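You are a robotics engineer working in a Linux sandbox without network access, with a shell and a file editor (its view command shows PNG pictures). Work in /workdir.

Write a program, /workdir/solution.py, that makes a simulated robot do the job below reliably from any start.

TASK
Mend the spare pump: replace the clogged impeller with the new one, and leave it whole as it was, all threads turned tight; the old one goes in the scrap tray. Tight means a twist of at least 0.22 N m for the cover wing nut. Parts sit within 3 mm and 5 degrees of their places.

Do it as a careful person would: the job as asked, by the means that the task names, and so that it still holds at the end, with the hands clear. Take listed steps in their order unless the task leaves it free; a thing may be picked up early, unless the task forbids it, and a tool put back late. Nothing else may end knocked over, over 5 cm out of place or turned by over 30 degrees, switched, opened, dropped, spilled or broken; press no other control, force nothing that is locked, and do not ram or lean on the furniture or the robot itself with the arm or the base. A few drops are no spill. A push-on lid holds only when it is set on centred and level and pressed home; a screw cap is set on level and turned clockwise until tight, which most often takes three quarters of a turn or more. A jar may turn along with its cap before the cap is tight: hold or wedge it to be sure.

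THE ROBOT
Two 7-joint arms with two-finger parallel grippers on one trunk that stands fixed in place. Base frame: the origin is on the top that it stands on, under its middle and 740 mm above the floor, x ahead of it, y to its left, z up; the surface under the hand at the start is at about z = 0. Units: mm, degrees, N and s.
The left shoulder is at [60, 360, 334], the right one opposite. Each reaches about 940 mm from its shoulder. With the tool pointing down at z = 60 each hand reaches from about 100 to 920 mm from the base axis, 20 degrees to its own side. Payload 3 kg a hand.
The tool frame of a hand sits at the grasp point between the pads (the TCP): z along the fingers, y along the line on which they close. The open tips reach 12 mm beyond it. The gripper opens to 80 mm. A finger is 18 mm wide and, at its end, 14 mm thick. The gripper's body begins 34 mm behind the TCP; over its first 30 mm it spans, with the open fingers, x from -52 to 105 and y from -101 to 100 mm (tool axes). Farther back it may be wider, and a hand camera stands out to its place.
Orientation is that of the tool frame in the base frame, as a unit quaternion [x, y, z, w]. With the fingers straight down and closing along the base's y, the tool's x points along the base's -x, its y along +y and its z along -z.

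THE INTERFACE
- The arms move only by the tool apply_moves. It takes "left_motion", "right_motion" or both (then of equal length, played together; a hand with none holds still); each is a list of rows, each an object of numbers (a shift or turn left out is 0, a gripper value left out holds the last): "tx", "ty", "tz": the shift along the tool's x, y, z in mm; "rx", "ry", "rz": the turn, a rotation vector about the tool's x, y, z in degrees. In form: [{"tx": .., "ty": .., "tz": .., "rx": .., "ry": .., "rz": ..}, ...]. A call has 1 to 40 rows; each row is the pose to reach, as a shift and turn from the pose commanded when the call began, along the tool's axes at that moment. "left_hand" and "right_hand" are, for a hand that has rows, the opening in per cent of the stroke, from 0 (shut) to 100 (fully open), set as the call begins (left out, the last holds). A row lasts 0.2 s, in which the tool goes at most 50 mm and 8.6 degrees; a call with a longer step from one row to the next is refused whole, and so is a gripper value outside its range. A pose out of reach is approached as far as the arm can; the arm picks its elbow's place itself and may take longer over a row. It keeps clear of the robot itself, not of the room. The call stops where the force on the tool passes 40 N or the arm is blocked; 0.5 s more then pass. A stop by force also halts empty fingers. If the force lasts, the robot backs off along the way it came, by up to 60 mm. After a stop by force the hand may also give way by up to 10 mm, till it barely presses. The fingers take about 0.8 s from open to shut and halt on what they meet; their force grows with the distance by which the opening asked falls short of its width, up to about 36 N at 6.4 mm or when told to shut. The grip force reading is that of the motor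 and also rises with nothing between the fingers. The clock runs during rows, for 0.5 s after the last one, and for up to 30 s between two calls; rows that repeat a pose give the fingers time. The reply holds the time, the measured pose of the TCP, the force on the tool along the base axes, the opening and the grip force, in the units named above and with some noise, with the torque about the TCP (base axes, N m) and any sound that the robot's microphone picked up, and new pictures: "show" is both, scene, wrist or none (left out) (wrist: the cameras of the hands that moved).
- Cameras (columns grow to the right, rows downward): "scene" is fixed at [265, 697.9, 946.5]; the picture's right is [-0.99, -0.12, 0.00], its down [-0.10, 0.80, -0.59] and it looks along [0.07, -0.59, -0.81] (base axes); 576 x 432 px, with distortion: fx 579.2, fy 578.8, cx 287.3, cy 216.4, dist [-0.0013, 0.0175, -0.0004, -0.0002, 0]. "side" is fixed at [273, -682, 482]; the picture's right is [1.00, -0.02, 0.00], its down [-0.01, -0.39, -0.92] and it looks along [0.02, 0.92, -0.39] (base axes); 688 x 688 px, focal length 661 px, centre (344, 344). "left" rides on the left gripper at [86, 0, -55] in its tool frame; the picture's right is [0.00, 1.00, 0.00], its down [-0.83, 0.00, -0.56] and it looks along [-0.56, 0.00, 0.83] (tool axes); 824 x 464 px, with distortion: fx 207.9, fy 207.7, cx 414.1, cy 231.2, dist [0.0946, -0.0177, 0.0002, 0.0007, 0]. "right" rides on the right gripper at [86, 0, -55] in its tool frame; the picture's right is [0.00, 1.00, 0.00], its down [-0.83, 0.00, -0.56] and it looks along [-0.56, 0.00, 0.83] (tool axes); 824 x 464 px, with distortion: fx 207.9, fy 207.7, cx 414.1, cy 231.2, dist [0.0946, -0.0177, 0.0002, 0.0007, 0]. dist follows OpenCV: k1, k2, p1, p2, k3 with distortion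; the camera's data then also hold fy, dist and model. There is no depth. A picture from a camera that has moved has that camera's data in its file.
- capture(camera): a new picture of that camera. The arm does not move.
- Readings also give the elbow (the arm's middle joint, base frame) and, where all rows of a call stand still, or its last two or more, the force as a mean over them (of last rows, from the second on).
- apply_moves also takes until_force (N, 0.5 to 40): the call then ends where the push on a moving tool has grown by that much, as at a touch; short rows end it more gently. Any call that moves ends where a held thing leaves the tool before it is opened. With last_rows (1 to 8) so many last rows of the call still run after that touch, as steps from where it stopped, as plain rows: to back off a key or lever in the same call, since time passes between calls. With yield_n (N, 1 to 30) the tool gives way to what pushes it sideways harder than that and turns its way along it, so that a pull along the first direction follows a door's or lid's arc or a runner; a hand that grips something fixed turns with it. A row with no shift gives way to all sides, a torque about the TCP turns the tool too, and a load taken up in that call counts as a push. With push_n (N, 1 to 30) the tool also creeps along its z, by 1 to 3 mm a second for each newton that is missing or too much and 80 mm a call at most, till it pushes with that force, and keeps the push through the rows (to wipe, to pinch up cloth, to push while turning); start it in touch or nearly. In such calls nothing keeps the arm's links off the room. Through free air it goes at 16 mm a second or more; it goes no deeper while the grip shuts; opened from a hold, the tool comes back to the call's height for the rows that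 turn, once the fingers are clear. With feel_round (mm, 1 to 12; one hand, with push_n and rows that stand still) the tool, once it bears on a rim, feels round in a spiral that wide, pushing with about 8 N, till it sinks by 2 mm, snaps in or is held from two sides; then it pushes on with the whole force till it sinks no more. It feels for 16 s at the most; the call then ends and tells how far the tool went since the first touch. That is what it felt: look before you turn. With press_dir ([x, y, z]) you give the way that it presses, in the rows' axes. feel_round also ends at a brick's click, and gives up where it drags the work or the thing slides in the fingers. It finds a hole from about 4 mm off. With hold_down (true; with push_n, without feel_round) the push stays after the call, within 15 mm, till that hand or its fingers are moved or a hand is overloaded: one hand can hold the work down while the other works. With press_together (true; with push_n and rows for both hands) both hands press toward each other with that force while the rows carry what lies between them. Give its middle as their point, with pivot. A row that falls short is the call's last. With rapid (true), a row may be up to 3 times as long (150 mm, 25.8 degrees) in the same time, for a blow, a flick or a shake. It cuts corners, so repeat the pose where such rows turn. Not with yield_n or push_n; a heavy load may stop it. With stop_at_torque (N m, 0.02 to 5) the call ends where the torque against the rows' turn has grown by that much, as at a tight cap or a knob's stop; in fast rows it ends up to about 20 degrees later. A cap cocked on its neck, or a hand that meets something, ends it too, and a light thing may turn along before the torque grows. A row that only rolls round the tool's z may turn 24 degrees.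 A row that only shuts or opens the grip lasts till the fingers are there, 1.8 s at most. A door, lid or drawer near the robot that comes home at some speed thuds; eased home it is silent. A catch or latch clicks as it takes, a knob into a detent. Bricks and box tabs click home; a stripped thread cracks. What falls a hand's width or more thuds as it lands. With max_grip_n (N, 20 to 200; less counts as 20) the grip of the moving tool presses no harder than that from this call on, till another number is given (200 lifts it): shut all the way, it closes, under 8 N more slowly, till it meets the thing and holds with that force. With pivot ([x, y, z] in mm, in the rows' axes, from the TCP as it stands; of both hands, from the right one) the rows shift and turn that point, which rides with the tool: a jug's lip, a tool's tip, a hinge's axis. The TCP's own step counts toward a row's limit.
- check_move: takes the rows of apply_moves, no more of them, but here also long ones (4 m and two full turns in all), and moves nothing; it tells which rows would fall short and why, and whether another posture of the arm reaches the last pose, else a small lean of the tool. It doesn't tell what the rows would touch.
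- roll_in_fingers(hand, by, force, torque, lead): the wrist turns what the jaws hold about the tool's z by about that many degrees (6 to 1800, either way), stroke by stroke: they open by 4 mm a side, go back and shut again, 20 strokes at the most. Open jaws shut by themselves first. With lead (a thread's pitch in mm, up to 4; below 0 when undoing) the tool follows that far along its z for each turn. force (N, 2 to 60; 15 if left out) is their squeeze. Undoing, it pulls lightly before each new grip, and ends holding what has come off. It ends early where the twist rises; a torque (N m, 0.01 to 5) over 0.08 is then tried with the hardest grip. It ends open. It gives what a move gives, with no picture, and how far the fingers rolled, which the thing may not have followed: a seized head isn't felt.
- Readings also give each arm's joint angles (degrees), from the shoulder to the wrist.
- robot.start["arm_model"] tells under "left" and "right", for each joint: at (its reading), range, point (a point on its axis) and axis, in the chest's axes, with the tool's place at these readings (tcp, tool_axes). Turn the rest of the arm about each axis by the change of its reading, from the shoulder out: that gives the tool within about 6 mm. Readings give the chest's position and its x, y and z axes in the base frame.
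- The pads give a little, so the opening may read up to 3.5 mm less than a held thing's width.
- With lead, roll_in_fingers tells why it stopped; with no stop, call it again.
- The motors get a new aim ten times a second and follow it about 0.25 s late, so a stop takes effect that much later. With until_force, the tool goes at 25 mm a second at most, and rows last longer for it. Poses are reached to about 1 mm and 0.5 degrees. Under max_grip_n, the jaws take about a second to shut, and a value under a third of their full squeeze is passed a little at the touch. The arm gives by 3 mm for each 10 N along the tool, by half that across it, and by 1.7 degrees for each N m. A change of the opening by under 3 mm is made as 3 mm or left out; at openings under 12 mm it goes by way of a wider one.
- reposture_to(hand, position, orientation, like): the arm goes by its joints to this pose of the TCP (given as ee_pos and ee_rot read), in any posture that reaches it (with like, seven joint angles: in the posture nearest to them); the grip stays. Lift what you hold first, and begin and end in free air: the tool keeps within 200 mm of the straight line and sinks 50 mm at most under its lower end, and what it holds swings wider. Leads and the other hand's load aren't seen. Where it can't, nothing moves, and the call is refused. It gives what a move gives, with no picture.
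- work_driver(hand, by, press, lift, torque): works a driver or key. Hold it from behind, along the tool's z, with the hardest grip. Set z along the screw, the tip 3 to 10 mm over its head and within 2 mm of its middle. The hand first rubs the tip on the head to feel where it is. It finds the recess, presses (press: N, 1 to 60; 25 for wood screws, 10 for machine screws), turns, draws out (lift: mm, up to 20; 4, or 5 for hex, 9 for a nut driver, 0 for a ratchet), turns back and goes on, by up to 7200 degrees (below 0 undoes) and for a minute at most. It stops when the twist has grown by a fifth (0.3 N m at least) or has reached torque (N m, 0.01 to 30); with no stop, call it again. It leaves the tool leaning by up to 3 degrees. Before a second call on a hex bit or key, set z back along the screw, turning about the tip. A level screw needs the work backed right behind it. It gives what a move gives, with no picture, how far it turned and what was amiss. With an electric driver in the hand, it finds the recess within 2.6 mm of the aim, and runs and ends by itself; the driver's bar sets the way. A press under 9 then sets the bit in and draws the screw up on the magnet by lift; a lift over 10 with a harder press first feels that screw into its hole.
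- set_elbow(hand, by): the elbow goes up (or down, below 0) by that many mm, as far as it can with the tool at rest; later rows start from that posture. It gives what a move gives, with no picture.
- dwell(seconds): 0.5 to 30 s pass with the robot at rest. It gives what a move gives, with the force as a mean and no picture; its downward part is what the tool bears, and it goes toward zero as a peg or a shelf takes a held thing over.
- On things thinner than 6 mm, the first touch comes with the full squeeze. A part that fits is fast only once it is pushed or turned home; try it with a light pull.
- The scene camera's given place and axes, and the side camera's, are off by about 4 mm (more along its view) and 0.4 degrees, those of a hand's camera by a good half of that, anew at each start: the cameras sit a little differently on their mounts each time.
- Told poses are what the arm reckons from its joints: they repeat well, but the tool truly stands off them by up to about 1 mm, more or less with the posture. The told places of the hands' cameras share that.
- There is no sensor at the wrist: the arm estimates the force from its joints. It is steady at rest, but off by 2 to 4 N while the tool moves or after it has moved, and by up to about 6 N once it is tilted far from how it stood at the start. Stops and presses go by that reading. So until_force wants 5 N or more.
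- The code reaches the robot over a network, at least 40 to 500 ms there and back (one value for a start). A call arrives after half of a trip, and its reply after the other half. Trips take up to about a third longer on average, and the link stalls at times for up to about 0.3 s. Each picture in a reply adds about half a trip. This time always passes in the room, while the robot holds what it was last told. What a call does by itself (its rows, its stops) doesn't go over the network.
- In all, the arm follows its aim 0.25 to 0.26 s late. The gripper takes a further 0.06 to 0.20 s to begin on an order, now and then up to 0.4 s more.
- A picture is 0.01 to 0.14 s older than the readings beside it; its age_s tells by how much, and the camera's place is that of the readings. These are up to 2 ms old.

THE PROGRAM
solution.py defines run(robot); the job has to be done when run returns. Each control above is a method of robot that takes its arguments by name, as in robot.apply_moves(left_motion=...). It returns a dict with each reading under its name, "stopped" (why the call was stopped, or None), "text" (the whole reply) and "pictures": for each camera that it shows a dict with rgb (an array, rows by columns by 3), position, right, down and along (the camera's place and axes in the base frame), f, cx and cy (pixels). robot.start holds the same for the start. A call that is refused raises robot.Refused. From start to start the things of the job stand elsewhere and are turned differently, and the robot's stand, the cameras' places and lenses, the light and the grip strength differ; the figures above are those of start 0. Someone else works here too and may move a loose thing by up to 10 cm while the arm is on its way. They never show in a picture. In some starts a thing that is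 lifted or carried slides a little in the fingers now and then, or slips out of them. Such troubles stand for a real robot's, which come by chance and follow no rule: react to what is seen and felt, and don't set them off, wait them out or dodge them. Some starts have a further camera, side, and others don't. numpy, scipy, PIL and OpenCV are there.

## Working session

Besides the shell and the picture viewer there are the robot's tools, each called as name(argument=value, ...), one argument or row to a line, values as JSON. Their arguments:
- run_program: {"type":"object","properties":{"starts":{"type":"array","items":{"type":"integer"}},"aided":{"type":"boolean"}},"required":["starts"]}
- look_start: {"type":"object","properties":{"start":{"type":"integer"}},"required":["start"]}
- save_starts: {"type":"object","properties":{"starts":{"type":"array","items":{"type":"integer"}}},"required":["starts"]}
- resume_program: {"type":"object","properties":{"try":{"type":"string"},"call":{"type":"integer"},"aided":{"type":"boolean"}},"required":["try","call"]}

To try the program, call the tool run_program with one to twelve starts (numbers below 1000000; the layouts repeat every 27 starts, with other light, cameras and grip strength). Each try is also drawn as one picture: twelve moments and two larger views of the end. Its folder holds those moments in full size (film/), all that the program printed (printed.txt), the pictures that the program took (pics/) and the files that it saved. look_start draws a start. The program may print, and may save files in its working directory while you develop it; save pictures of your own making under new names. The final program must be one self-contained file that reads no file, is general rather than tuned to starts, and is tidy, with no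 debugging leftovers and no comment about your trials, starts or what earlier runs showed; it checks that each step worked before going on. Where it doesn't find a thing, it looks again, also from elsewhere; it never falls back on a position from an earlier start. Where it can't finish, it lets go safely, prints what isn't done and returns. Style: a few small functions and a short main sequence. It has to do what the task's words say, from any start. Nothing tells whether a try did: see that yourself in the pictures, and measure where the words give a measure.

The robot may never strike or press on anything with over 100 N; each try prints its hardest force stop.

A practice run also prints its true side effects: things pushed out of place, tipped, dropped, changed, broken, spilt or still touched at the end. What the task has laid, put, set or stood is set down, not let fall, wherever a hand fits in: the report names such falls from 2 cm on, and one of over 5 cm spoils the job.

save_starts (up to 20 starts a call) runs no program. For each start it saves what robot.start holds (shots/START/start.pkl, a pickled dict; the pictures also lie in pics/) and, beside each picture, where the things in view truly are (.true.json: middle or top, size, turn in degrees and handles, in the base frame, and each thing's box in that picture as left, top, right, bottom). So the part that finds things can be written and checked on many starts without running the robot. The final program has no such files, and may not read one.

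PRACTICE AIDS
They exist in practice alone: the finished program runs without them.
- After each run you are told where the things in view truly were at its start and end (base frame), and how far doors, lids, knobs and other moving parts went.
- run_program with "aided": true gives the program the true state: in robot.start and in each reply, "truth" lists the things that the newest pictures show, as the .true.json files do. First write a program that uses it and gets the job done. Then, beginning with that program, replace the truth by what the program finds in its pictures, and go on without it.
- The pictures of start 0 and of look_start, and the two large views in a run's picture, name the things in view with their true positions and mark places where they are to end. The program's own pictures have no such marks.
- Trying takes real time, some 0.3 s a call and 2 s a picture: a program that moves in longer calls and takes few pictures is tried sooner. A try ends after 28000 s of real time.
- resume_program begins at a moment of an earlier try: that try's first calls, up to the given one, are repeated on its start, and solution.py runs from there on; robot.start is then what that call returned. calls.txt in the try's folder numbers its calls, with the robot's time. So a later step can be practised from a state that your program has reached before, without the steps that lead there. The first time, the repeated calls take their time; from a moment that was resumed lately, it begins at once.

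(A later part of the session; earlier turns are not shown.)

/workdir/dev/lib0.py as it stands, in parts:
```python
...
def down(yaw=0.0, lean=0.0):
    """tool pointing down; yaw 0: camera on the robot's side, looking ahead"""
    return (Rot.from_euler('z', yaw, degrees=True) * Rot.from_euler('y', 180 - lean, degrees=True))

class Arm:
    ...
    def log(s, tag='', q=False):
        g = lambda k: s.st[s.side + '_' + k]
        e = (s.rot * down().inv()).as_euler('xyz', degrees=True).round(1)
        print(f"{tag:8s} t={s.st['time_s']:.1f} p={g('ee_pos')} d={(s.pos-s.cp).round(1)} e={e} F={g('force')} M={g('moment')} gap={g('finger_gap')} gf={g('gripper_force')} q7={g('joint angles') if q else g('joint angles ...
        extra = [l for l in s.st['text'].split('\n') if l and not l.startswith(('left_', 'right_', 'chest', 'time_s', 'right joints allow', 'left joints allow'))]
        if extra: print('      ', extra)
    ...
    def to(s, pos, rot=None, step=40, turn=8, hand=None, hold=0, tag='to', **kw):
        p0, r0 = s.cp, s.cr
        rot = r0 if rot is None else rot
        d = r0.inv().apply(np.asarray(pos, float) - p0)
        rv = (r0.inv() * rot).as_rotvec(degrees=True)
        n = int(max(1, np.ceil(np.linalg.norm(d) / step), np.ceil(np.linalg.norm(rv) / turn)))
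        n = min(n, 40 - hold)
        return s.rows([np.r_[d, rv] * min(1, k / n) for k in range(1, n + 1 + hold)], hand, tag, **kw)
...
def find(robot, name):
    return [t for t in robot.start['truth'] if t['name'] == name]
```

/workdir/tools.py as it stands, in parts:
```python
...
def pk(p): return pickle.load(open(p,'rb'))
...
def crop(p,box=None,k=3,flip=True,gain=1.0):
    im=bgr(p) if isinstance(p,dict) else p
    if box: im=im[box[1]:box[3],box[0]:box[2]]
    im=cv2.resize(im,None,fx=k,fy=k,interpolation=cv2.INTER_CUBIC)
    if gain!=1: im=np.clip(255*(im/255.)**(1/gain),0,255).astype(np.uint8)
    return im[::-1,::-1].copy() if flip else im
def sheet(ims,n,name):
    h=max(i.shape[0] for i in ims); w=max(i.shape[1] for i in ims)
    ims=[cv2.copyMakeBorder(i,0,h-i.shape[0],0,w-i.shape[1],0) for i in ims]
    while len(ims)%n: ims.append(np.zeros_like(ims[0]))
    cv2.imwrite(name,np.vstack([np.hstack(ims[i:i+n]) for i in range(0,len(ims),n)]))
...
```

resume_program(
  try="004_start0",
  call=33,
  aided=true,
)

```text
start 0: the program ran to its end; ended at 291 s after 8 calls; force stops 0; side effects: sp nut1 is still touched; picture: runs/005_start0/film.png
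truly, at the start (base frame, mm): new impeller middle [138.0, -53.0, 15.0], turned -27.0 degrees; pump cover middle [245.0, 150.0, 106.0], turned -90.0 degrees; shaft cap middle [245.0, 150.0, 105.0], turned -90.0 degrees; cover wing nut middle [245.0, 218.0, 105.0], turned -90.0 degrees; cover wing nut middle [245.0, 82.0, 105.0], turned -90.0 degrees; scrap top [307.0, -58.0, 4.0], turned -76.0 degrees; pump leaflet middle [567.0, 267.0, 133.0], turned -73.0 degrees
truly, at the end (base frame, mm): new impeller middle [138.0, -53.0, 15.0], turned -27.0 degrees; pump cover middle [245.0, 150.0, 106.0], turned -90.0 degrees; shaft cap middle [245.0, 150.0, 105.0], turned -90.0 degrees; cover wing nut middle [245.0, 218.0, 105.0], turned -90.0 degrees; cover wing nut middle [245.0, 82.0, 148.0], turned 21.0 degrees; scrap top [307.0, -58.0, 4.0], turned -76.0 degrees; spare pump body middle [258.0, 150.0, 53.0], turned -90.0 degrees; scrap tray middle [307.0, -58.0, 14.0], turned -76.0 degrees; penlight middle [190.0, -210.0, 11.0], turned 1.0 degrees; grease tub middle [30.0, -170.0, 35.0], turned -86.0 degrees; pump leaflet middle [567.0, 267.0, 133.0], turned -73.0 degrees
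roll_in_fingers t=172.5 p=[245.2, 81.2, 114.3] d=[ 0.3 -0.4  3.1] e=[ -0.3   0.2 -64.4] F=[-2.4, 0.3, -0.6] M=[-0.02, -0.38, -0.13] gap=46.4 gf=0.1 q7=-191.7 
       ['fingers rolled: -790.0', 'strokes: 5']
110.77897357940674
   TRUTH {'name': 'cover wing nut', 'centre': [245.0, 218.0, 105.0], 'yaw': -90.0, 'tilt': 0, 'foot_top_z': [94.0, 116.0]}
   TRUTH {'name': 'cover wing nut', 'centre': [245.0, 82.0, 111.0], 'yaw': 93.0, 'tilt': 0, 'foot_top_z': [99.0, 122.0]}
roll_in_fingers t=253.1 p=[245.5, 81.7, 123.0] d=[0.3 0.5 8.7] e=[ -0.1  -0.2 -64.7] F=[-1.4, -0.7, -1.6] M=[0.02, -0.29, -0.09] gap=37.4 gf=17.7 q7=-193.1 it has come off its thread and is still held
       ['fingers rolled: -890.0', 'strokes: 4', 'stopped: it has come off its thread and is still held']
113.21833419799805
   TRUTH {'name': 'cover wing nut', 'centre': [245.0, 218.0, 105.0], 'yaw': -90.0, 'tilt': 0, 'foot_top_z': [94.0, 116.0]}
   TRUTH {'name': 'cover wing nut', 'centre': [245.0, 81.0, 118.0], 'yaw': -139.0, 'tilt': 0, 'foot_top_z': [107.0, 129.0]}
roll_in_fingers t=289.5 p=[245.0, 81.2, 129.1] d=[-0.5 -0.5  6.1] e=[ -0.1   0.4 -61.1] F=[-1.4, -1.2, -1.2] M=[0.12, -0.3, -0.09] gap=37.4 gf=36.4 q7=-197.0 it has come off its thread and is still held
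       ['fingers rolled: -241.0', 'strokes: 4', 'stopped: it has come off its thread and is still held']
47.36720848083496
   TRUTH {'name': 'cover wing nut', 'centre': [245.0, 218.0, 105.0], 'yaw': -90.0, 'tilt': 0, 'foot_top_z': [94.0, 116.0]}
   TRUTH {'name': 'cover wing nut', 'centre': [245.0, 82.0, 118.0], 'yaw': 21.0, 'tilt': 0, 'foot_top_z': [107.0, 129.0]}
to       t=291.2 p=[244.9, 81.2, 159.2] d=[-0.1  0.   0.1] e=[ -0.1   0.2 -61.1] F=[-0.7, -0.3, -2.1] M=[-0.12, -0.2, -0.13] gap=37.4 gf=35.5 q7=-199.5 
   TRUTH {'name': 'cover wing nut', 'centre': [245.0, 218.0, 105.0], 'yaw': -90.0, 'tilt': 0, 'foot_top_z': [94.0, 116.0]}
   TRUTH {'name': 'cover wing nut', 'centre': [245.0, 82.0, 148.0], 'yaw': 21.0, 'tilt': 0, 'foot_top_z': [137.0, 159.0]}
```

```bash
cd /workdir; cat > show.sh <<'E'
#!/bin/bash
# show.sh pattern box k
d=$(ls -d runs/* | tail -1); echo $d
python3 -c "
from tools import *
fs=sorted(glob.glob('$d/${1:-*}.pkl'),key=os.path.getmtime); fs=sorted(fs); print([os.path.basename(f) for f in fs])
sheet([crop(pk(f),(${2:-310,200,520,400}),${3:-2.2},gain=1.5) for f in fs],${4:-4},'v/b.png')"
E
chmod +x show.sh; cat $(ls -d runs/* | tail -1)/printed.txt; ./show.sh
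```

```text
roll_in_fingers t=172.5 p=[245.2, 81.2, 114.3] d=[ 0.3 -0.4  3.1] e=[ -0.3   0.2 -64.4] F=[-2.4, 0.3, -0.6] M=[-0.02, -0.38, -0.13] gap=46.4 gf=0.1 q7=-191.7 
       ['fingers rolled: -790.0', 'strokes: 5']
110.77897357940674
   TRUTH {'name': 'cover wing nut', 'centre': [245.0, 218.0, 105.0], 'yaw': -90.0, 'tilt': 0, 'foot_top_z': [94.0, 116.0]}
   TRUTH {'name': 'cover wing nut', 'centre': [245.0, 82.0, 111.0], 'yaw': 93.0, 'tilt': 0, 'foot_top_z': [99.0, 122.0]}
roll_in_fingers t=253.1 p=[245.5, 81.7, 123.0] d=[0.3 0.5 8.7] e=[ -0.1  -0.2 -64.7] F=[-1.4, -0.7, -1.6] M=[0.02, -0.29, -0.09] gap=37.4 gf=17.7 q7=-193.1 it has come off its thread and is still held
       ['fingers rolled: -890.0', 'strokes: 4', 'stopped: it has come off its thread and is still held']
113.21833419799805
   TRUTH {'name': 'cover wing nut', 'centre': [245.0, 218.0, 105.0], 'yaw': -90.0, 'tilt': 0, 'foot_top_z': [94.0, 116.0]}
   TRUTH {'name': 'cover wing nut', 'centre': [245.0, 81.0, 118.0], 'yaw': -139.0, 'tilt': 0, 'foot_top_z': [107.0, 129.0]}
roll_in_fingers t=289.5 p=[245.0, 81.2, 129.1] d=[-0.5 -0.5  6.1] e=[ -0.1   0.4 -61.1] F=[-1.4, -1.2, -1.2] M=[0.12, -0.3, -0.09] gap=37.4 gf=36.4 q7=-197.0 it has come off its thread and is still held
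       ['fingers rolled: -241.0', 'strokes: 4', 'stopped: it has come off its thread and is still held']
47.36720848083496
   TRUTH {'name': 'cover wing nut', 'centre': [245.0, 218.0, 105.0], 'yaw': -90.0, 'tilt': 0, 'foot_top_z': [94.0, 116.0]}
   TRUTH {'name': 'cover wing nut', 'centre': [245.0, 82.0, 118.0], 'yaw': 21.0, 'tilt': 0, 'foot_top_z': [107.0, 129.0]}
to       t=291.2 p=[244.9, 81.2, 159.2] d=[-0.1  0.   0.1] e=[ -0.1   0.2 -61.1] F=[-0.7, -0.3, -2.1] M=[-0.12, -0.2, -0.13] gap=37.4 gf=35.5 q7=-199.5 
   TRUTH {'name': 'cover wing nut', 'centre': [245.0, 218.0, 105.0], 'yaw': -90.0, 'tilt': 0, 'foot_top_z': [94.0, 116.0]}
   TRUTH {'name': 'cover wing nut', 'centre': [245.0, 82.0, 148.0], 'yaw': 21.0, 'tilt': 0, 'foot_top_z': [137.0, 159.0]}
runs/005_start0
['n0.pkl', 'n1.pkl', 'n2.pkl', 'n3.pkl']
```

View /workdir/v/b.png

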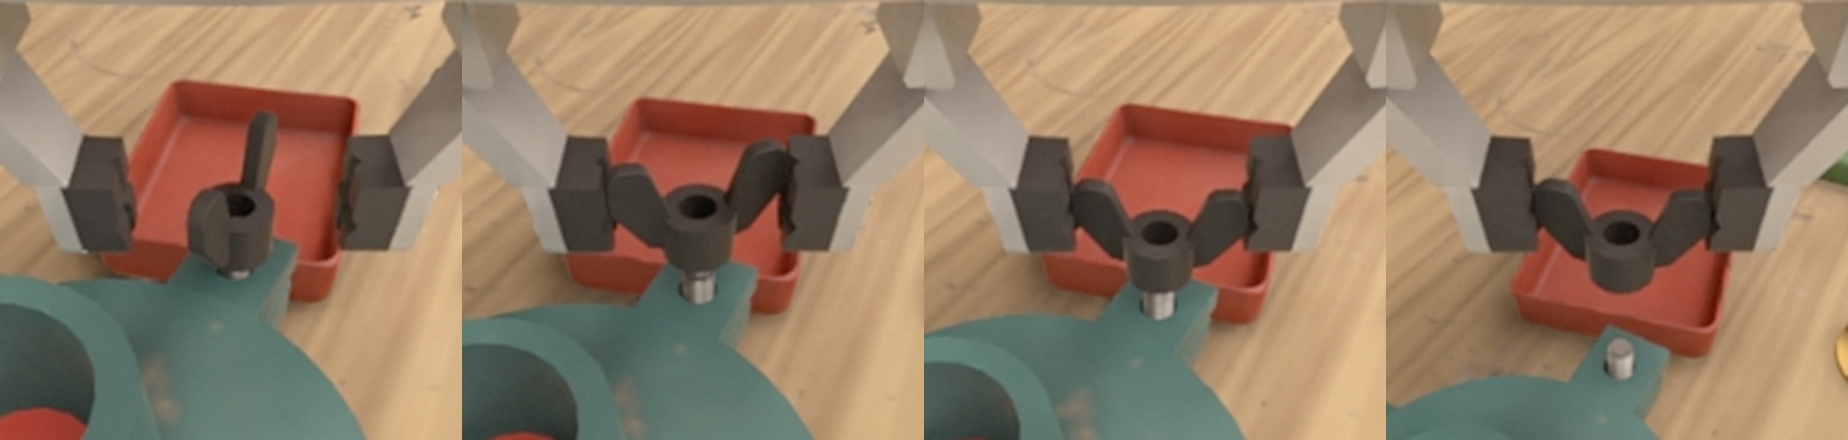

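```bash
cd /workdir; cat > dev/e4.py <<'E'
def run(robot):
    t0 = time.time()
    c = np.array(find(robot, 'pump cover')[0]['centre'])
    side = 'right' if c[1] > 0 else 'left'; sg = np.sign(c[1])
    a = Arm(robot, side)
    a.to([300, 50*sg, 300], down(90*sg))
    for dy in (-68, 0, 68):
        a.to([c[0], c[1] + dy*sg, 170], down(90*sg))
        if dy: a.to([c[0], c[1] + dy*sg, 135], down(90*sg))
        a.log('at', True); print(a.st['text'].split('\n')[-1], a.st[('left' if sg>0 else 'right')+'_joint angles'])
        for s in (1, -1):
            r = robot.check_move(**{side + '_motion': [dict(rz=s*15.*k, tz=25.) for k in range(1, 17)]})
            print(dy, s, {k: v for k, v in r.items() if k != 'pictures'})
        a.to([c[0], c[1] + dy*sg, 170], down(90*sg))
    print(time.time() - t0, a.st['time_s'])
E
cat dev/lib0.py dev/e4.py > solution.py
```

```text
(no output)
```

run_program(
  starts=[7,2,4,25],
  aided=true,
)

```text
start 7: the program ran to its end; ended at 11 s after 15 calls; force stops 0; side effects: none; picture: runs/006_start7/film.png
truly, at the start (base frame, mm): new impeller middle [119.0, -11.0, 15.0], turned -34.0 degrees; pump cover middle [195.0, 200.0, 106.0], turned -90.0 degrees; cover wing nut middle [195.0, 268.0, 105.0], turned -90.0 degrees; cover wing nut middle [195.0, 132.0, 105.0], turned -90.0 degrees; scrap top [272.0, 9.0, 4.0], turned -96.0 degrees; pump leaflet middle [557.0, 267.0, 133.0], turned -79.0 degrees
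truly, at the end (base frame, mm): new impeller middle [119.0, -11.0, 15.0], turned -34.0 degrees; pump cover middle [195.0, 200.0, 106.0], turned -90.0 degrees; shaft cap middle [195.0, 200.0, 105.0], turned -90.0 degrees; cover wing nut middle [195.0, 268.0, 105.0], turned -90.0 degrees; cover wing nut middle [195.0, 132.0, 105.0], turned -90.0 degrees; scrap top [272.0, 9.0, 4.0], turned -96.0 degrees; spare pump body middle [208.0, 200.0, 53.0], turned -90.0 degrees; scrap tray middle [272.0, 9.0, 14.0], turned -96.0 degrees; pump leaflet middle [557.0, 267.0, 133.0], turned -79.0 degrees; penlight middle [140.0, -160.0, 11.0], turned 1.0 degrees; grease tub middle [-20.0, -120.0, 35.0], turned -86.0 degrees
: 'scrap tray', 'centre': [272.0, 9.0, 14.0], 'size': [150.0, 120.0, 28.0], 'yaw': -96.0, 'tilt': 0, 'foot_top_z': [0.0, 28.0]}, {'name': 'pump leaflet', 'centre': [557.0, 267.0, 133.0], 'size': [420.0, 193.0, 265.0], 'yaw': -79.0, 'tilt': 0, 'foot_top_z': [0.0, 265.0]}, {'name': 'penlight', 'centre': [140.0, -160.0, 11.0], 'size': [95.0, 26.0, 22.0], 'yaw': 1.0, 'tilt': 0, 'foot_top_z': [0.0, 22.0]}, {'name': 'grease tub', 'centre': [-20.0, -120.0, 35.0], 'size': [96.0, 96.0, 70.0], 'yaw': -86.0, 'tilt': 0, 'foot_top_z': [0.0, 71.0]}]}
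68 -1 {'stopped': None, 'text': "right hand would fall short: row 8, 9, 10, 11, 12, 13, 14, 15, 16 (row 8: the arm would meet the robot's body; short by 0.0 mm and 17.0 degrees; another posture of the arm reaches the last pose)", 'right hand would fall short': "row 8, 9, 10, 11, 12, 13, 14, 15, 16 (row 8: the arm would meet the robot's body; short by 0.0 mm and 17.0 degrees; another posture of the arm reaches the last pose)", 'truth': [{'name': 'new impeller', 'centre': [119.0, -11.0, 15.0], 'size': [72.0, 69.0, 30.0], 'yaw': -34.0, 'tilt': 0, 'foot_top_z': [0.0, 30.0]}, {'name': 'pump cover', 'centre': [195.0, 200.0, 106.0], 'size': [164.0, 112.0, 51.0], 'yaw': -90.0, 'tilt': 0, 'foot_top_z': [80.0, 131.0]}, {'name': 'cover wing nut', 'centre': [195.0, 268.0, 105.0], 'size': [39.0, 17.0, 23.0], 'yaw': -90.0, 'tilt': 0, 'foot_top_z': [94.0, 116.0]}, {'name': 'cover wing nut', 'centre': [195.0, 132.0, 105.0], 'size': [39.0, 17.0, 23.0], 'yaw': -90.0, 'tilt': 0, 'foot_top_z': [94.0, 116.0]}, {'name': 'scrap', 'top': [272.0, 9.0, 4.0], 'size': [144.0, 114.0], 'yaw': -96.0}, {'name': 'spare pump body', 'centre': [208.0, 200.0, 53.0], 'size': [160.0, 177.0, 106.0], 'yaw': -90.0, 'tilt': 0, 'foot_top_z': [0.0, 106.0]}, {'name': 'scrap tray', 'centre': [272.0, 9.0, 14.0], 'size': [150.0, 120.0, 28.0], 'yaw': -96.0, 'tilt': 0, 'foot_top_z': [0.0, 28.0]}, {'name': 'pump leaflet', 'centre': [557.0, 267.0, 133.0], 'size': [420.0, 193.0, 265.0], 'yaw': -79.0, 'tilt': 0, 'foot_top_z': [0.0, 265.0]}, {'name': 'penlight', 'centre': [140.0, -160.0, 11.0], 'size': [95.0, 26.0, 22.0], 'yaw': 1.0, 'tilt': 0, 'foot_top_z': [0.0, 22.0]}, {'name': 'grease tub', 'centre': [-20.0, -120.0, 35.0], 'size': [96.0, 96.0, 70.0], 'yaw': -86.0, 'tilt': 0, 'foot_top_z': [0.0, 71.0]}]}
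to       t=10.6 p=[194.7, 233.1, 170.3] d=[ -0.3 -34.9   0.3] e=[ 0.1 -0.2 90.2] F=[-1.2, -0.2, -1.3] M=[0.05, -0.26, -0.04] gap=80.0 gf=0.0 q7=-3.5 
16.110116720199585 10.6

start 2: the program ran to its end; ended at 11 s after 15 calls; force stops 0; side effects: none; picture: runs/006_start2/film.png
truly, at the start (base frame, mm): new impeller middle [139.0, -84.0, 15.0], turned -174.0 degrees; pump cover middle [195.0, 150.0, 106.0], turned -90.0 degrees; shaft cap middle [195.0, 150.0, 105.0], turned -90.0 degrees; cover wing nut middle [195.0, 218.0, 105.0], turned -90.0 degrees; cover wing nut middle [195.0, 82.0, 105.0], turned -90.0 degrees; clogged impeller middle [195.0, 150.0, 81.0], turned -90.0 degrees; scrap top [260.0, -103.0, 4.0], turned -92.0 degrees; pump leaflet middle [522.0, 96.0, 133.0], turned -98.0 degrees; scrap tray middle [260.0, -103.0, 14.0], turned -92.0 degrees
truly, at the end (base frame, mm): new impeller middle [139.0, -84.0, 15.0], turned -174.0 degrees; pump cover middle [195.0, 150.0, 106.0], turned -90.0 degrees; shaft cap middle [195.0, 150.0, 105.0], turned -90.0 degrees; cover wing nut middle [195.0, 218.0, 105.0], turned -90.0 degrees; cover wing nut middle [195.0, 82.0, 105.0], turned -90.0 degrees; clogged impeller middle [195.0, 150.0, 81.0], turned -90.0 degrees; scrap top [260.0, -103.0, 4.0], turned -92.0 degrees; spare pump body middle [208.0, 150.0, 53.0], turned -90.0 degrees; pump leaflet middle [522.0, 96.0, 133.0], turned -98.0 degrees; scrap tray middle [260.0, -103.0, 14.0], turned -92.0 degrees
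eaflet', 'centre': [522.0, 96.0, 133.0], 'size': [420.0, 193.0, 265.0], 'yaw': -98.0, 'tilt': 0, 'foot_top_z': [0.0, 265.0]}, {'name': 'scrap tray', 'centre': [260.0, -103.0, 14.0], 'size': [150.0, 120.0, 28.0], 'yaw': -92.0, 'tilt': 0, 'foot_top_z': [0.0, 28.0]}, {'name': 'penlight', 'centre': [140.0, -210.0, 11.0], 'size': [95.0, 26.0, 22.0], 'yaw': 1.0, 'tilt': 0, 'foot_top_z': [0.0, 22.0]}]}
68 -1 {'stopped': None, 'text': "right hand would fall short: row 8, 9, 10, 11, 12, 13, 14, 15, 16 (row 8: the arm would meet the robot's body; short by 0.0 mm and 10.0 degrees; another posture of the arm reaches the last pose)", 'right hand would fall short': "row 8, 9, 10, 11, 12, 13, 14, 15, 16 (row 8: the arm would meet the robot's body; short by 0.0 mm and 10.0 degrees; another posture of the arm reaches the last pose)", 'truth': [{'name': 'new impeller', 'centre': [139.0, -84.0, 15.0], 'size': [72.0, 69.0, 30.0], 'yaw': -174.0, 'tilt': 0, 'foot_top_z': [0.0, 30.0]}, {'name': 'pump cover', 'centre': [195.0, 150.0, 106.0], 'size': [164.0, 112.0, 51.0], 'yaw': -90.0, 'tilt': 0, 'foot_top_z': [80.0, 131.0]}, {'name': 'shaft cap', 'centre': [195.0, 150.0, 105.0], 'size': [21.0, 21.0, 16.0], 'yaw': -90.0, 'tilt': 0, 'foot_top_z': [97.0, 113.0]}, {'name': 'cover wing nut', 'centre': [195.0, 218.0, 105.0], 'size': [39.0, 17.0, 23.0], 'yaw': -90.0, 'tilt': 0, 'foot_top_z': [94.0, 116.0]}, {'name': 'cover wing nut', 'centre': [195.0, 82.0, 105.0], 'size': [39.0, 17.0, 23.0], 'yaw': -90.0, 'tilt': 0, 'foot_top_z': [94.0, 116.0]}, {'name': 'clogged impeller', 'centre': [195.0, 150.0, 81.0], 'size': [72.0, 69.0, 30.0], 'yaw': -90.0, 'tilt': 0, 'foot_top_z': [66.0, 96.0]}, {'name': 'scrap', 'top': [260.0, -103.0, 4.0], 'size': [144.0, 114.0], 'yaw': -92.0}, {'name': 'spare pump body', 'centre':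 [208.0, 150.0, 53.0], 'size': [160.0, 177.0, 106.0], 'yaw': -90.0, 'tilt': 0, 'foot_top_z': [0.0, 106.0]}, {'name': 'pump leaflet', 'centre': [522.0, 96.0, 133.0], 'size': [420.0, 193.0, 265.0], 'yaw': -98.0, 'tilt': 0, 'foot_top_z': [0.0, 265.0]}, {'name': 'scrap tray', 'centre': [260.0, -103.0, 14.0], 'size': [150.0, 120.0, 28.0], 'yaw': -92.0, 'tilt': 0, 'foot_top_z': [0.0, 28.0]}, {'name': 'penlight', 'centre': [140.0, -210.0, 11.0], 'size': [95.0, 26.0, 22.0], 'yaw': 1.0, 'tilt': 0, 'foot_top_z': [0.0, 22.0]}]}
to       t=10.8 p=[194.0, 217.9, 170.9] d=[-1.  -0.1  0.9] e=[-0.1 -0.2 89.8] F=[0.5, -0.9, -0.2] M=[0.05, 0.12, -0.11] gap=80.0 gf=0.1 q7=-5.3 
14.788948059082031 10.8

start 4: the program ran to its end; ended at 12 s after 15 calls; force stops 0; side effects: none; picture: runs/006_start4/film.png
truly, at the start (base frame, mm): new impeller middle [218.0, 48.0, 15.0], turned -136.0 degrees; pump cover middle [245.0, 200.0, 106.0], turned -90.0 degrees; shaft cap middle [245.0, 200.0, 105.0], turned -90.0 degrees; cover wing nut middle [245.0, 268.0, 105.0], turned -90.0 degrees; cover wing nut middle [245.0, 132.0, 105.0], turned -90.0 degrees; scrap top [345.0, -30.0, 4.0], turned -90.0 degrees; pump leaflet middle [577.0, 207.0, 133.0], turned -75.0 degrees; scrap tray middle [345.0, -30.0, 14.0], turned -90.0 degrees; spare pump body middle [258.0, 200.0, 53.0], turned -90.0 degrees
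truly, at the end (base frame, mm): new impeller middle [218.0, 48.0, 15.0], turned -136.0 degrees; pump cover middle [245.0, 200.0, 106.0], turned -90.0 degrees; shaft cap middle [245.0, 200.0, 105.0], turned -90.0 degrees; cover wing nut middle [245.0, 268.0, 105.0], turned -90.0 degrees; cover wing nut middle [245.0, 132.0, 105.0], turned -90.0 degrees; clogged impeller middle [245.0, 200.0, 81.0], turned -90.0 degrees; scrap top [345.0, -30.0, 4.0], turned -90.0 degrees; spare pump body middle [258.0, 200.0, 53.0], turned -90.0 degrees; pump leaflet middle [577.0, 207.0, 133.0], turned -75.0 degrees; scrap tray middle [345.0, -30.0, 14.0], turned -90.0 degrees
z': [0.0, 106.0]}, {'name': 'pump leaflet', 'centre': [577.0, 207.0, 133.0], 'size': [420.0, 193.0, 265.0], 'yaw': -75.0, 'tilt': 0, 'foot_top_z': [0.0, 265.0]}, {'name': 'scrap tray', 'centre': [345.0, -30.0, 14.0], 'size': [150.0, 120.0, 28.0], 'yaw': -90.0, 'tilt': 0, 'foot_top_z': [0.0, 28.0]}, {'name': 'penlight', 'centre': [190.0, -160.0, 11.0], 'size': [95.0, 26.0, 22.0], 'yaw': 1.0, 'tilt': 0, 'foot_top_z': [0.0, 22.0]}]}
68 -1 {'stopped': None, 'text': 'right hand would fall short: row 16 (row 16: joint 7 at its end (1 is at the shoulder); short by 0.0 mm and 9.0 degrees; no clear posture reaches the last pose from here; it does with the tool turned by [-4.0, 14.0, 0.0] degrees about the base axes)', 'right hand would fall short': 'row 16 (row 16: joint 7 at its end (1 is at the shoulder); short by 0.0 mm and 9.0 degrees; no clear posture reaches the last pose from here; it does with the tool turned by [-4.0, 14.0, 0.0] degrees about the base axes)', 'truth': [{'name': 'new impeller', 'centre': [218.0, 48.0, 15.0], 'size': [72.0, 69.0, 30.0], 'yaw': -136.0, 'tilt': 0, 'foot_top_z': [0.0, 30.0]}, {'name':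 'pump cover', 'centre': [245.0, 200.0, 106.0], 'size': [164.0, 112.0, 51.0], 'yaw': -90.0, 'tilt': 0, 'foot_top_z': [80.0, 131.0]}, {'name': 'shaft cap', 'centre': [245.0, 200.0, 105.0], 'size': [21.0, 21.0, 16.0], 'yaw': -90.0, 'tilt': 0, 'foot_top_z': [97.0, 113.0]}, {'name': 'cover wing nut', 'centre': [245.0, 268.0, 105.0], 'size': [39.0, 17.0, 23.0], 'yaw': -90.0, 'tilt': 0, 'foot_top_z': [94.0, 116.0]}, {'name': 'cover wing nut', 'centre': [245.0, 132.0, 105.0], 'size': [39.0, 17.0, 23.0], 'yaw': -90.0, 'tilt': 0, 'foot_top_z': [94.0, 116.0]}, {'name': 'scrap', 'top': [345.0, -30.0, 4.0], 'size': [144.0, 114.0], 'yaw': -90.0}, {'name': 'spare pump body', 'centre': [258.0, 200.0, 53.0], 'size': [160.0, 177.0, 106.0], 'yaw': -90.0, 'tilt': 0, 'foot_top_z': [0.0, 106.0]}, {'name': 'pump leaflet', 'centre': [577.0, 207.0, 133.0], 'size': [420.0, 193.0, 265.0], 'yaw': -75.0, 'tilt': 0, 'foot_top_z': [0.0, 265.0]}, {'name': 'scrap tray', 'centre': [345.0, -30.0, 14.0], 'size': [150.0, 120.0, 28.0], 'yaw': -90.0, 'tilt': 0, 'foot_top_z': [0.0, 28.0]}, {'name': 'penlight', 'centre': [190.0, -160.0, 11.0], 'size': [95.0, 26.0, 22.0], 'yaw': 1.0, 'tilt': 0, 'foot_top_z': [0.0, 22.0]}]}
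to       t=12.0 p=[244.8, 267.8, 170.5] d=[-0.2 -0.2  0.5] e=[ 0.1 -0.2 89.8] F=[0.6, 1.0, 0.6] M=[-0.01, -0.15, -0.08] gap=80.1 gf=0.1 q7=-3.7 
13.88549542427063 12.0

start 25: the program ran to its end; ended at 16 s after 15 calls; force stops 0; side effects: none; picture: runs/006_start25/film.png
truly, at the start (base frame, mm): new impeller middle [239.0, -28.0, 15.0], turned -1.0 degrees; pump cover middle [295.0, -200.0, 106.0], turned -90.0 degrees; shaft cap middle [295.0, -200.0, 105.0], turned -90.0 degrees; cover wing nut middle [295.0, -132.0, 105.0], turned -90.0 degrees; cover wing nut middle [295.0, -268.0, 105.0], turned -90.0 degrees; scrap top [484.0, -371.0, 4.0], turned -88.0 degrees; pump leaflet middle [670.0, -173.0, 133.0], turned -88.0 degrees; penlight middle [240.0, -560.0, 11.0], turned 1.0 degrees; scrap tray middle [484.0, -371.0, 14.0], turned -88.0 degrees
truly, at the end (base frame, mm): new impeller middle [239.0, -28.0, 15.0], turned -1.0 degrees; pump cover middle [295.0, -200.0, 106.0], turned -90.0 degrees; cover wing nut middle [295.0, -132.0, 105.0], turned -90.0 degrees; cover wing nut middle [295.0, -268.0, 105.0], turned -90.0 degrees; scrap top [484.0, -371.0, 4.0], turned -88.0 degrees; spare pump body middle [309.0, -200.0, 53.0], turned -90.0 degrees; scrap tray middle [484.0, -371.0, 14.0], turned -88.0 degrees; penlight middle [240.0, -560.0, 11.0], turned 1.0 degrees; pump leaflet middle [670.0, -173.0, 133.0], turned -88.0 degrees
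re pump body', 'centre': [309.0, -200.0, 53.0], 'size': [160.0, 177.0, 106.0], 'yaw': -90.0, 'tilt': 0, 'foot_top_z': [0.0, 106.0]}, {'name': 'scrap tray', 'centre': [484.0, -371.0, 14.0], 'size': [150.0, 120.0, 28.0], 'yaw': -88.0, 'tilt': 0, 'foot_top_z': [0.0, 28.0]}, {'name': 'penlight', 'centre': [240.0, -560.0, 11.0], 'size': [95.0, 26.0, 22.0], 'yaw': 1.0, 'tilt': 0, 'foot_top_z': [0.0, 22.0]}, {'name': 'pump leaflet', 'centre': [670.0, -173.0, 133.0], 'size': [420.0, 193.0, 265.0], 'yaw': -88.0, 'tilt': 0, 'foot_top_z': [0.0, 265.0]}]}
68 -1 {'stopped': None, 'text': 'left hand would fall short: row 10, 11, 12, 13, 14, 15, 16 (row 10: the arm would meet the other arm; short by 0.0 mm and 4.0 degrees; another posture of the arm reaches the last pose)', 'left hand would fall short': 'row 10, 11, 12, 13, 14, 15, 16 (row 10: the arm would meet the other arm; short by 0.0 mm and 4.0 degrees; another posture of the arm reaches the last pose)', 'truth': [{'name': 'new impeller', 'centre': [239.0, -28.0, 15.0], 'size': [72.0, 69.0, 30.0], 'yaw': -1.0, 'tilt': 0, 'foot_top_z': [0.0, 30.0]}, {'name': 'pump cover', 'centre': [295.0, -200.0, 106.0], 'size': [164.0, 112.0, 51.0], 'yaw': -90.0, 'tilt': 0, 'foot_top_z': [80.0, 131.0]}, {'name': 'shaft cap', 'centre': [295.0, -200.0, 105.0], 'size': [21.0, 21.0, 16.0], 'yaw': -90.0, 'tilt': 0, 'foot_top_z': [97.0, 113.0]}, {'name': 'cover wing nut', 'centre': [295.0, -132.0, 105.0], 'size': [39.0, 17.0, 23.0], 'yaw': -90.0, 'tilt': 0, 'foot_top_z': [94.0, 116.0]}, {'name': 'cover wing nut', 'centre': [295.0, -268.0, 105.0], 'size': [39.0, 17.0, 23.0], 'yaw': -90.0, 'tilt': 0, 'foot_top_z': [94.0, 116.0]}, {'name': 'scrap', 'top': [484.0, -371.0, 4.0], 'size': [144.0, 114.0], 'yaw': -88.0}, {'name': 'spare pump body', 'centre': [309.0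, -200.0, 53.0], 'size': [160.0, 177.0, 106.0], 'yaw': -90.0, 'tilt': 0, 'foot_top_z': [0.0, 106.0]}, {'name': 'scrap tray', 'centre': [484.0, -371.0, 14.0], 'size': [150.0, 120.0, 28.0], 'yaw': -88.0, 'tilt': 0, 'foot_top_z': [0.0, 28.0]}, {'name': 'penlight', 'centre': [240.0, -560.0, 11.0], 'size': [95.0, 26.0, 22.0], 'yaw': 1.0, 'tilt': 0, 'foot_top_z': [0.0, 22.0]}, {'name': 'pump leaflet', 'centre': [670.0, -173.0, 133.0], 'size': [420.0, 193.0, 265.0], 'yaw': -88.0, 'tilt': 0, 'foot_top_z': [0.0, 265.0]}]}
to       t=15.4 p=[295.8, -268.3, 170.5] d=[ 0.8 -0.3  0.5] e=[  0.2   0.  -90. ] F=[-0.1, 1.2, 0.0] M=[-0.22, -0.14, -0.01] gap=80.0 gf=0.1 q7=-13.8 
16.099185705184937 15.4
```

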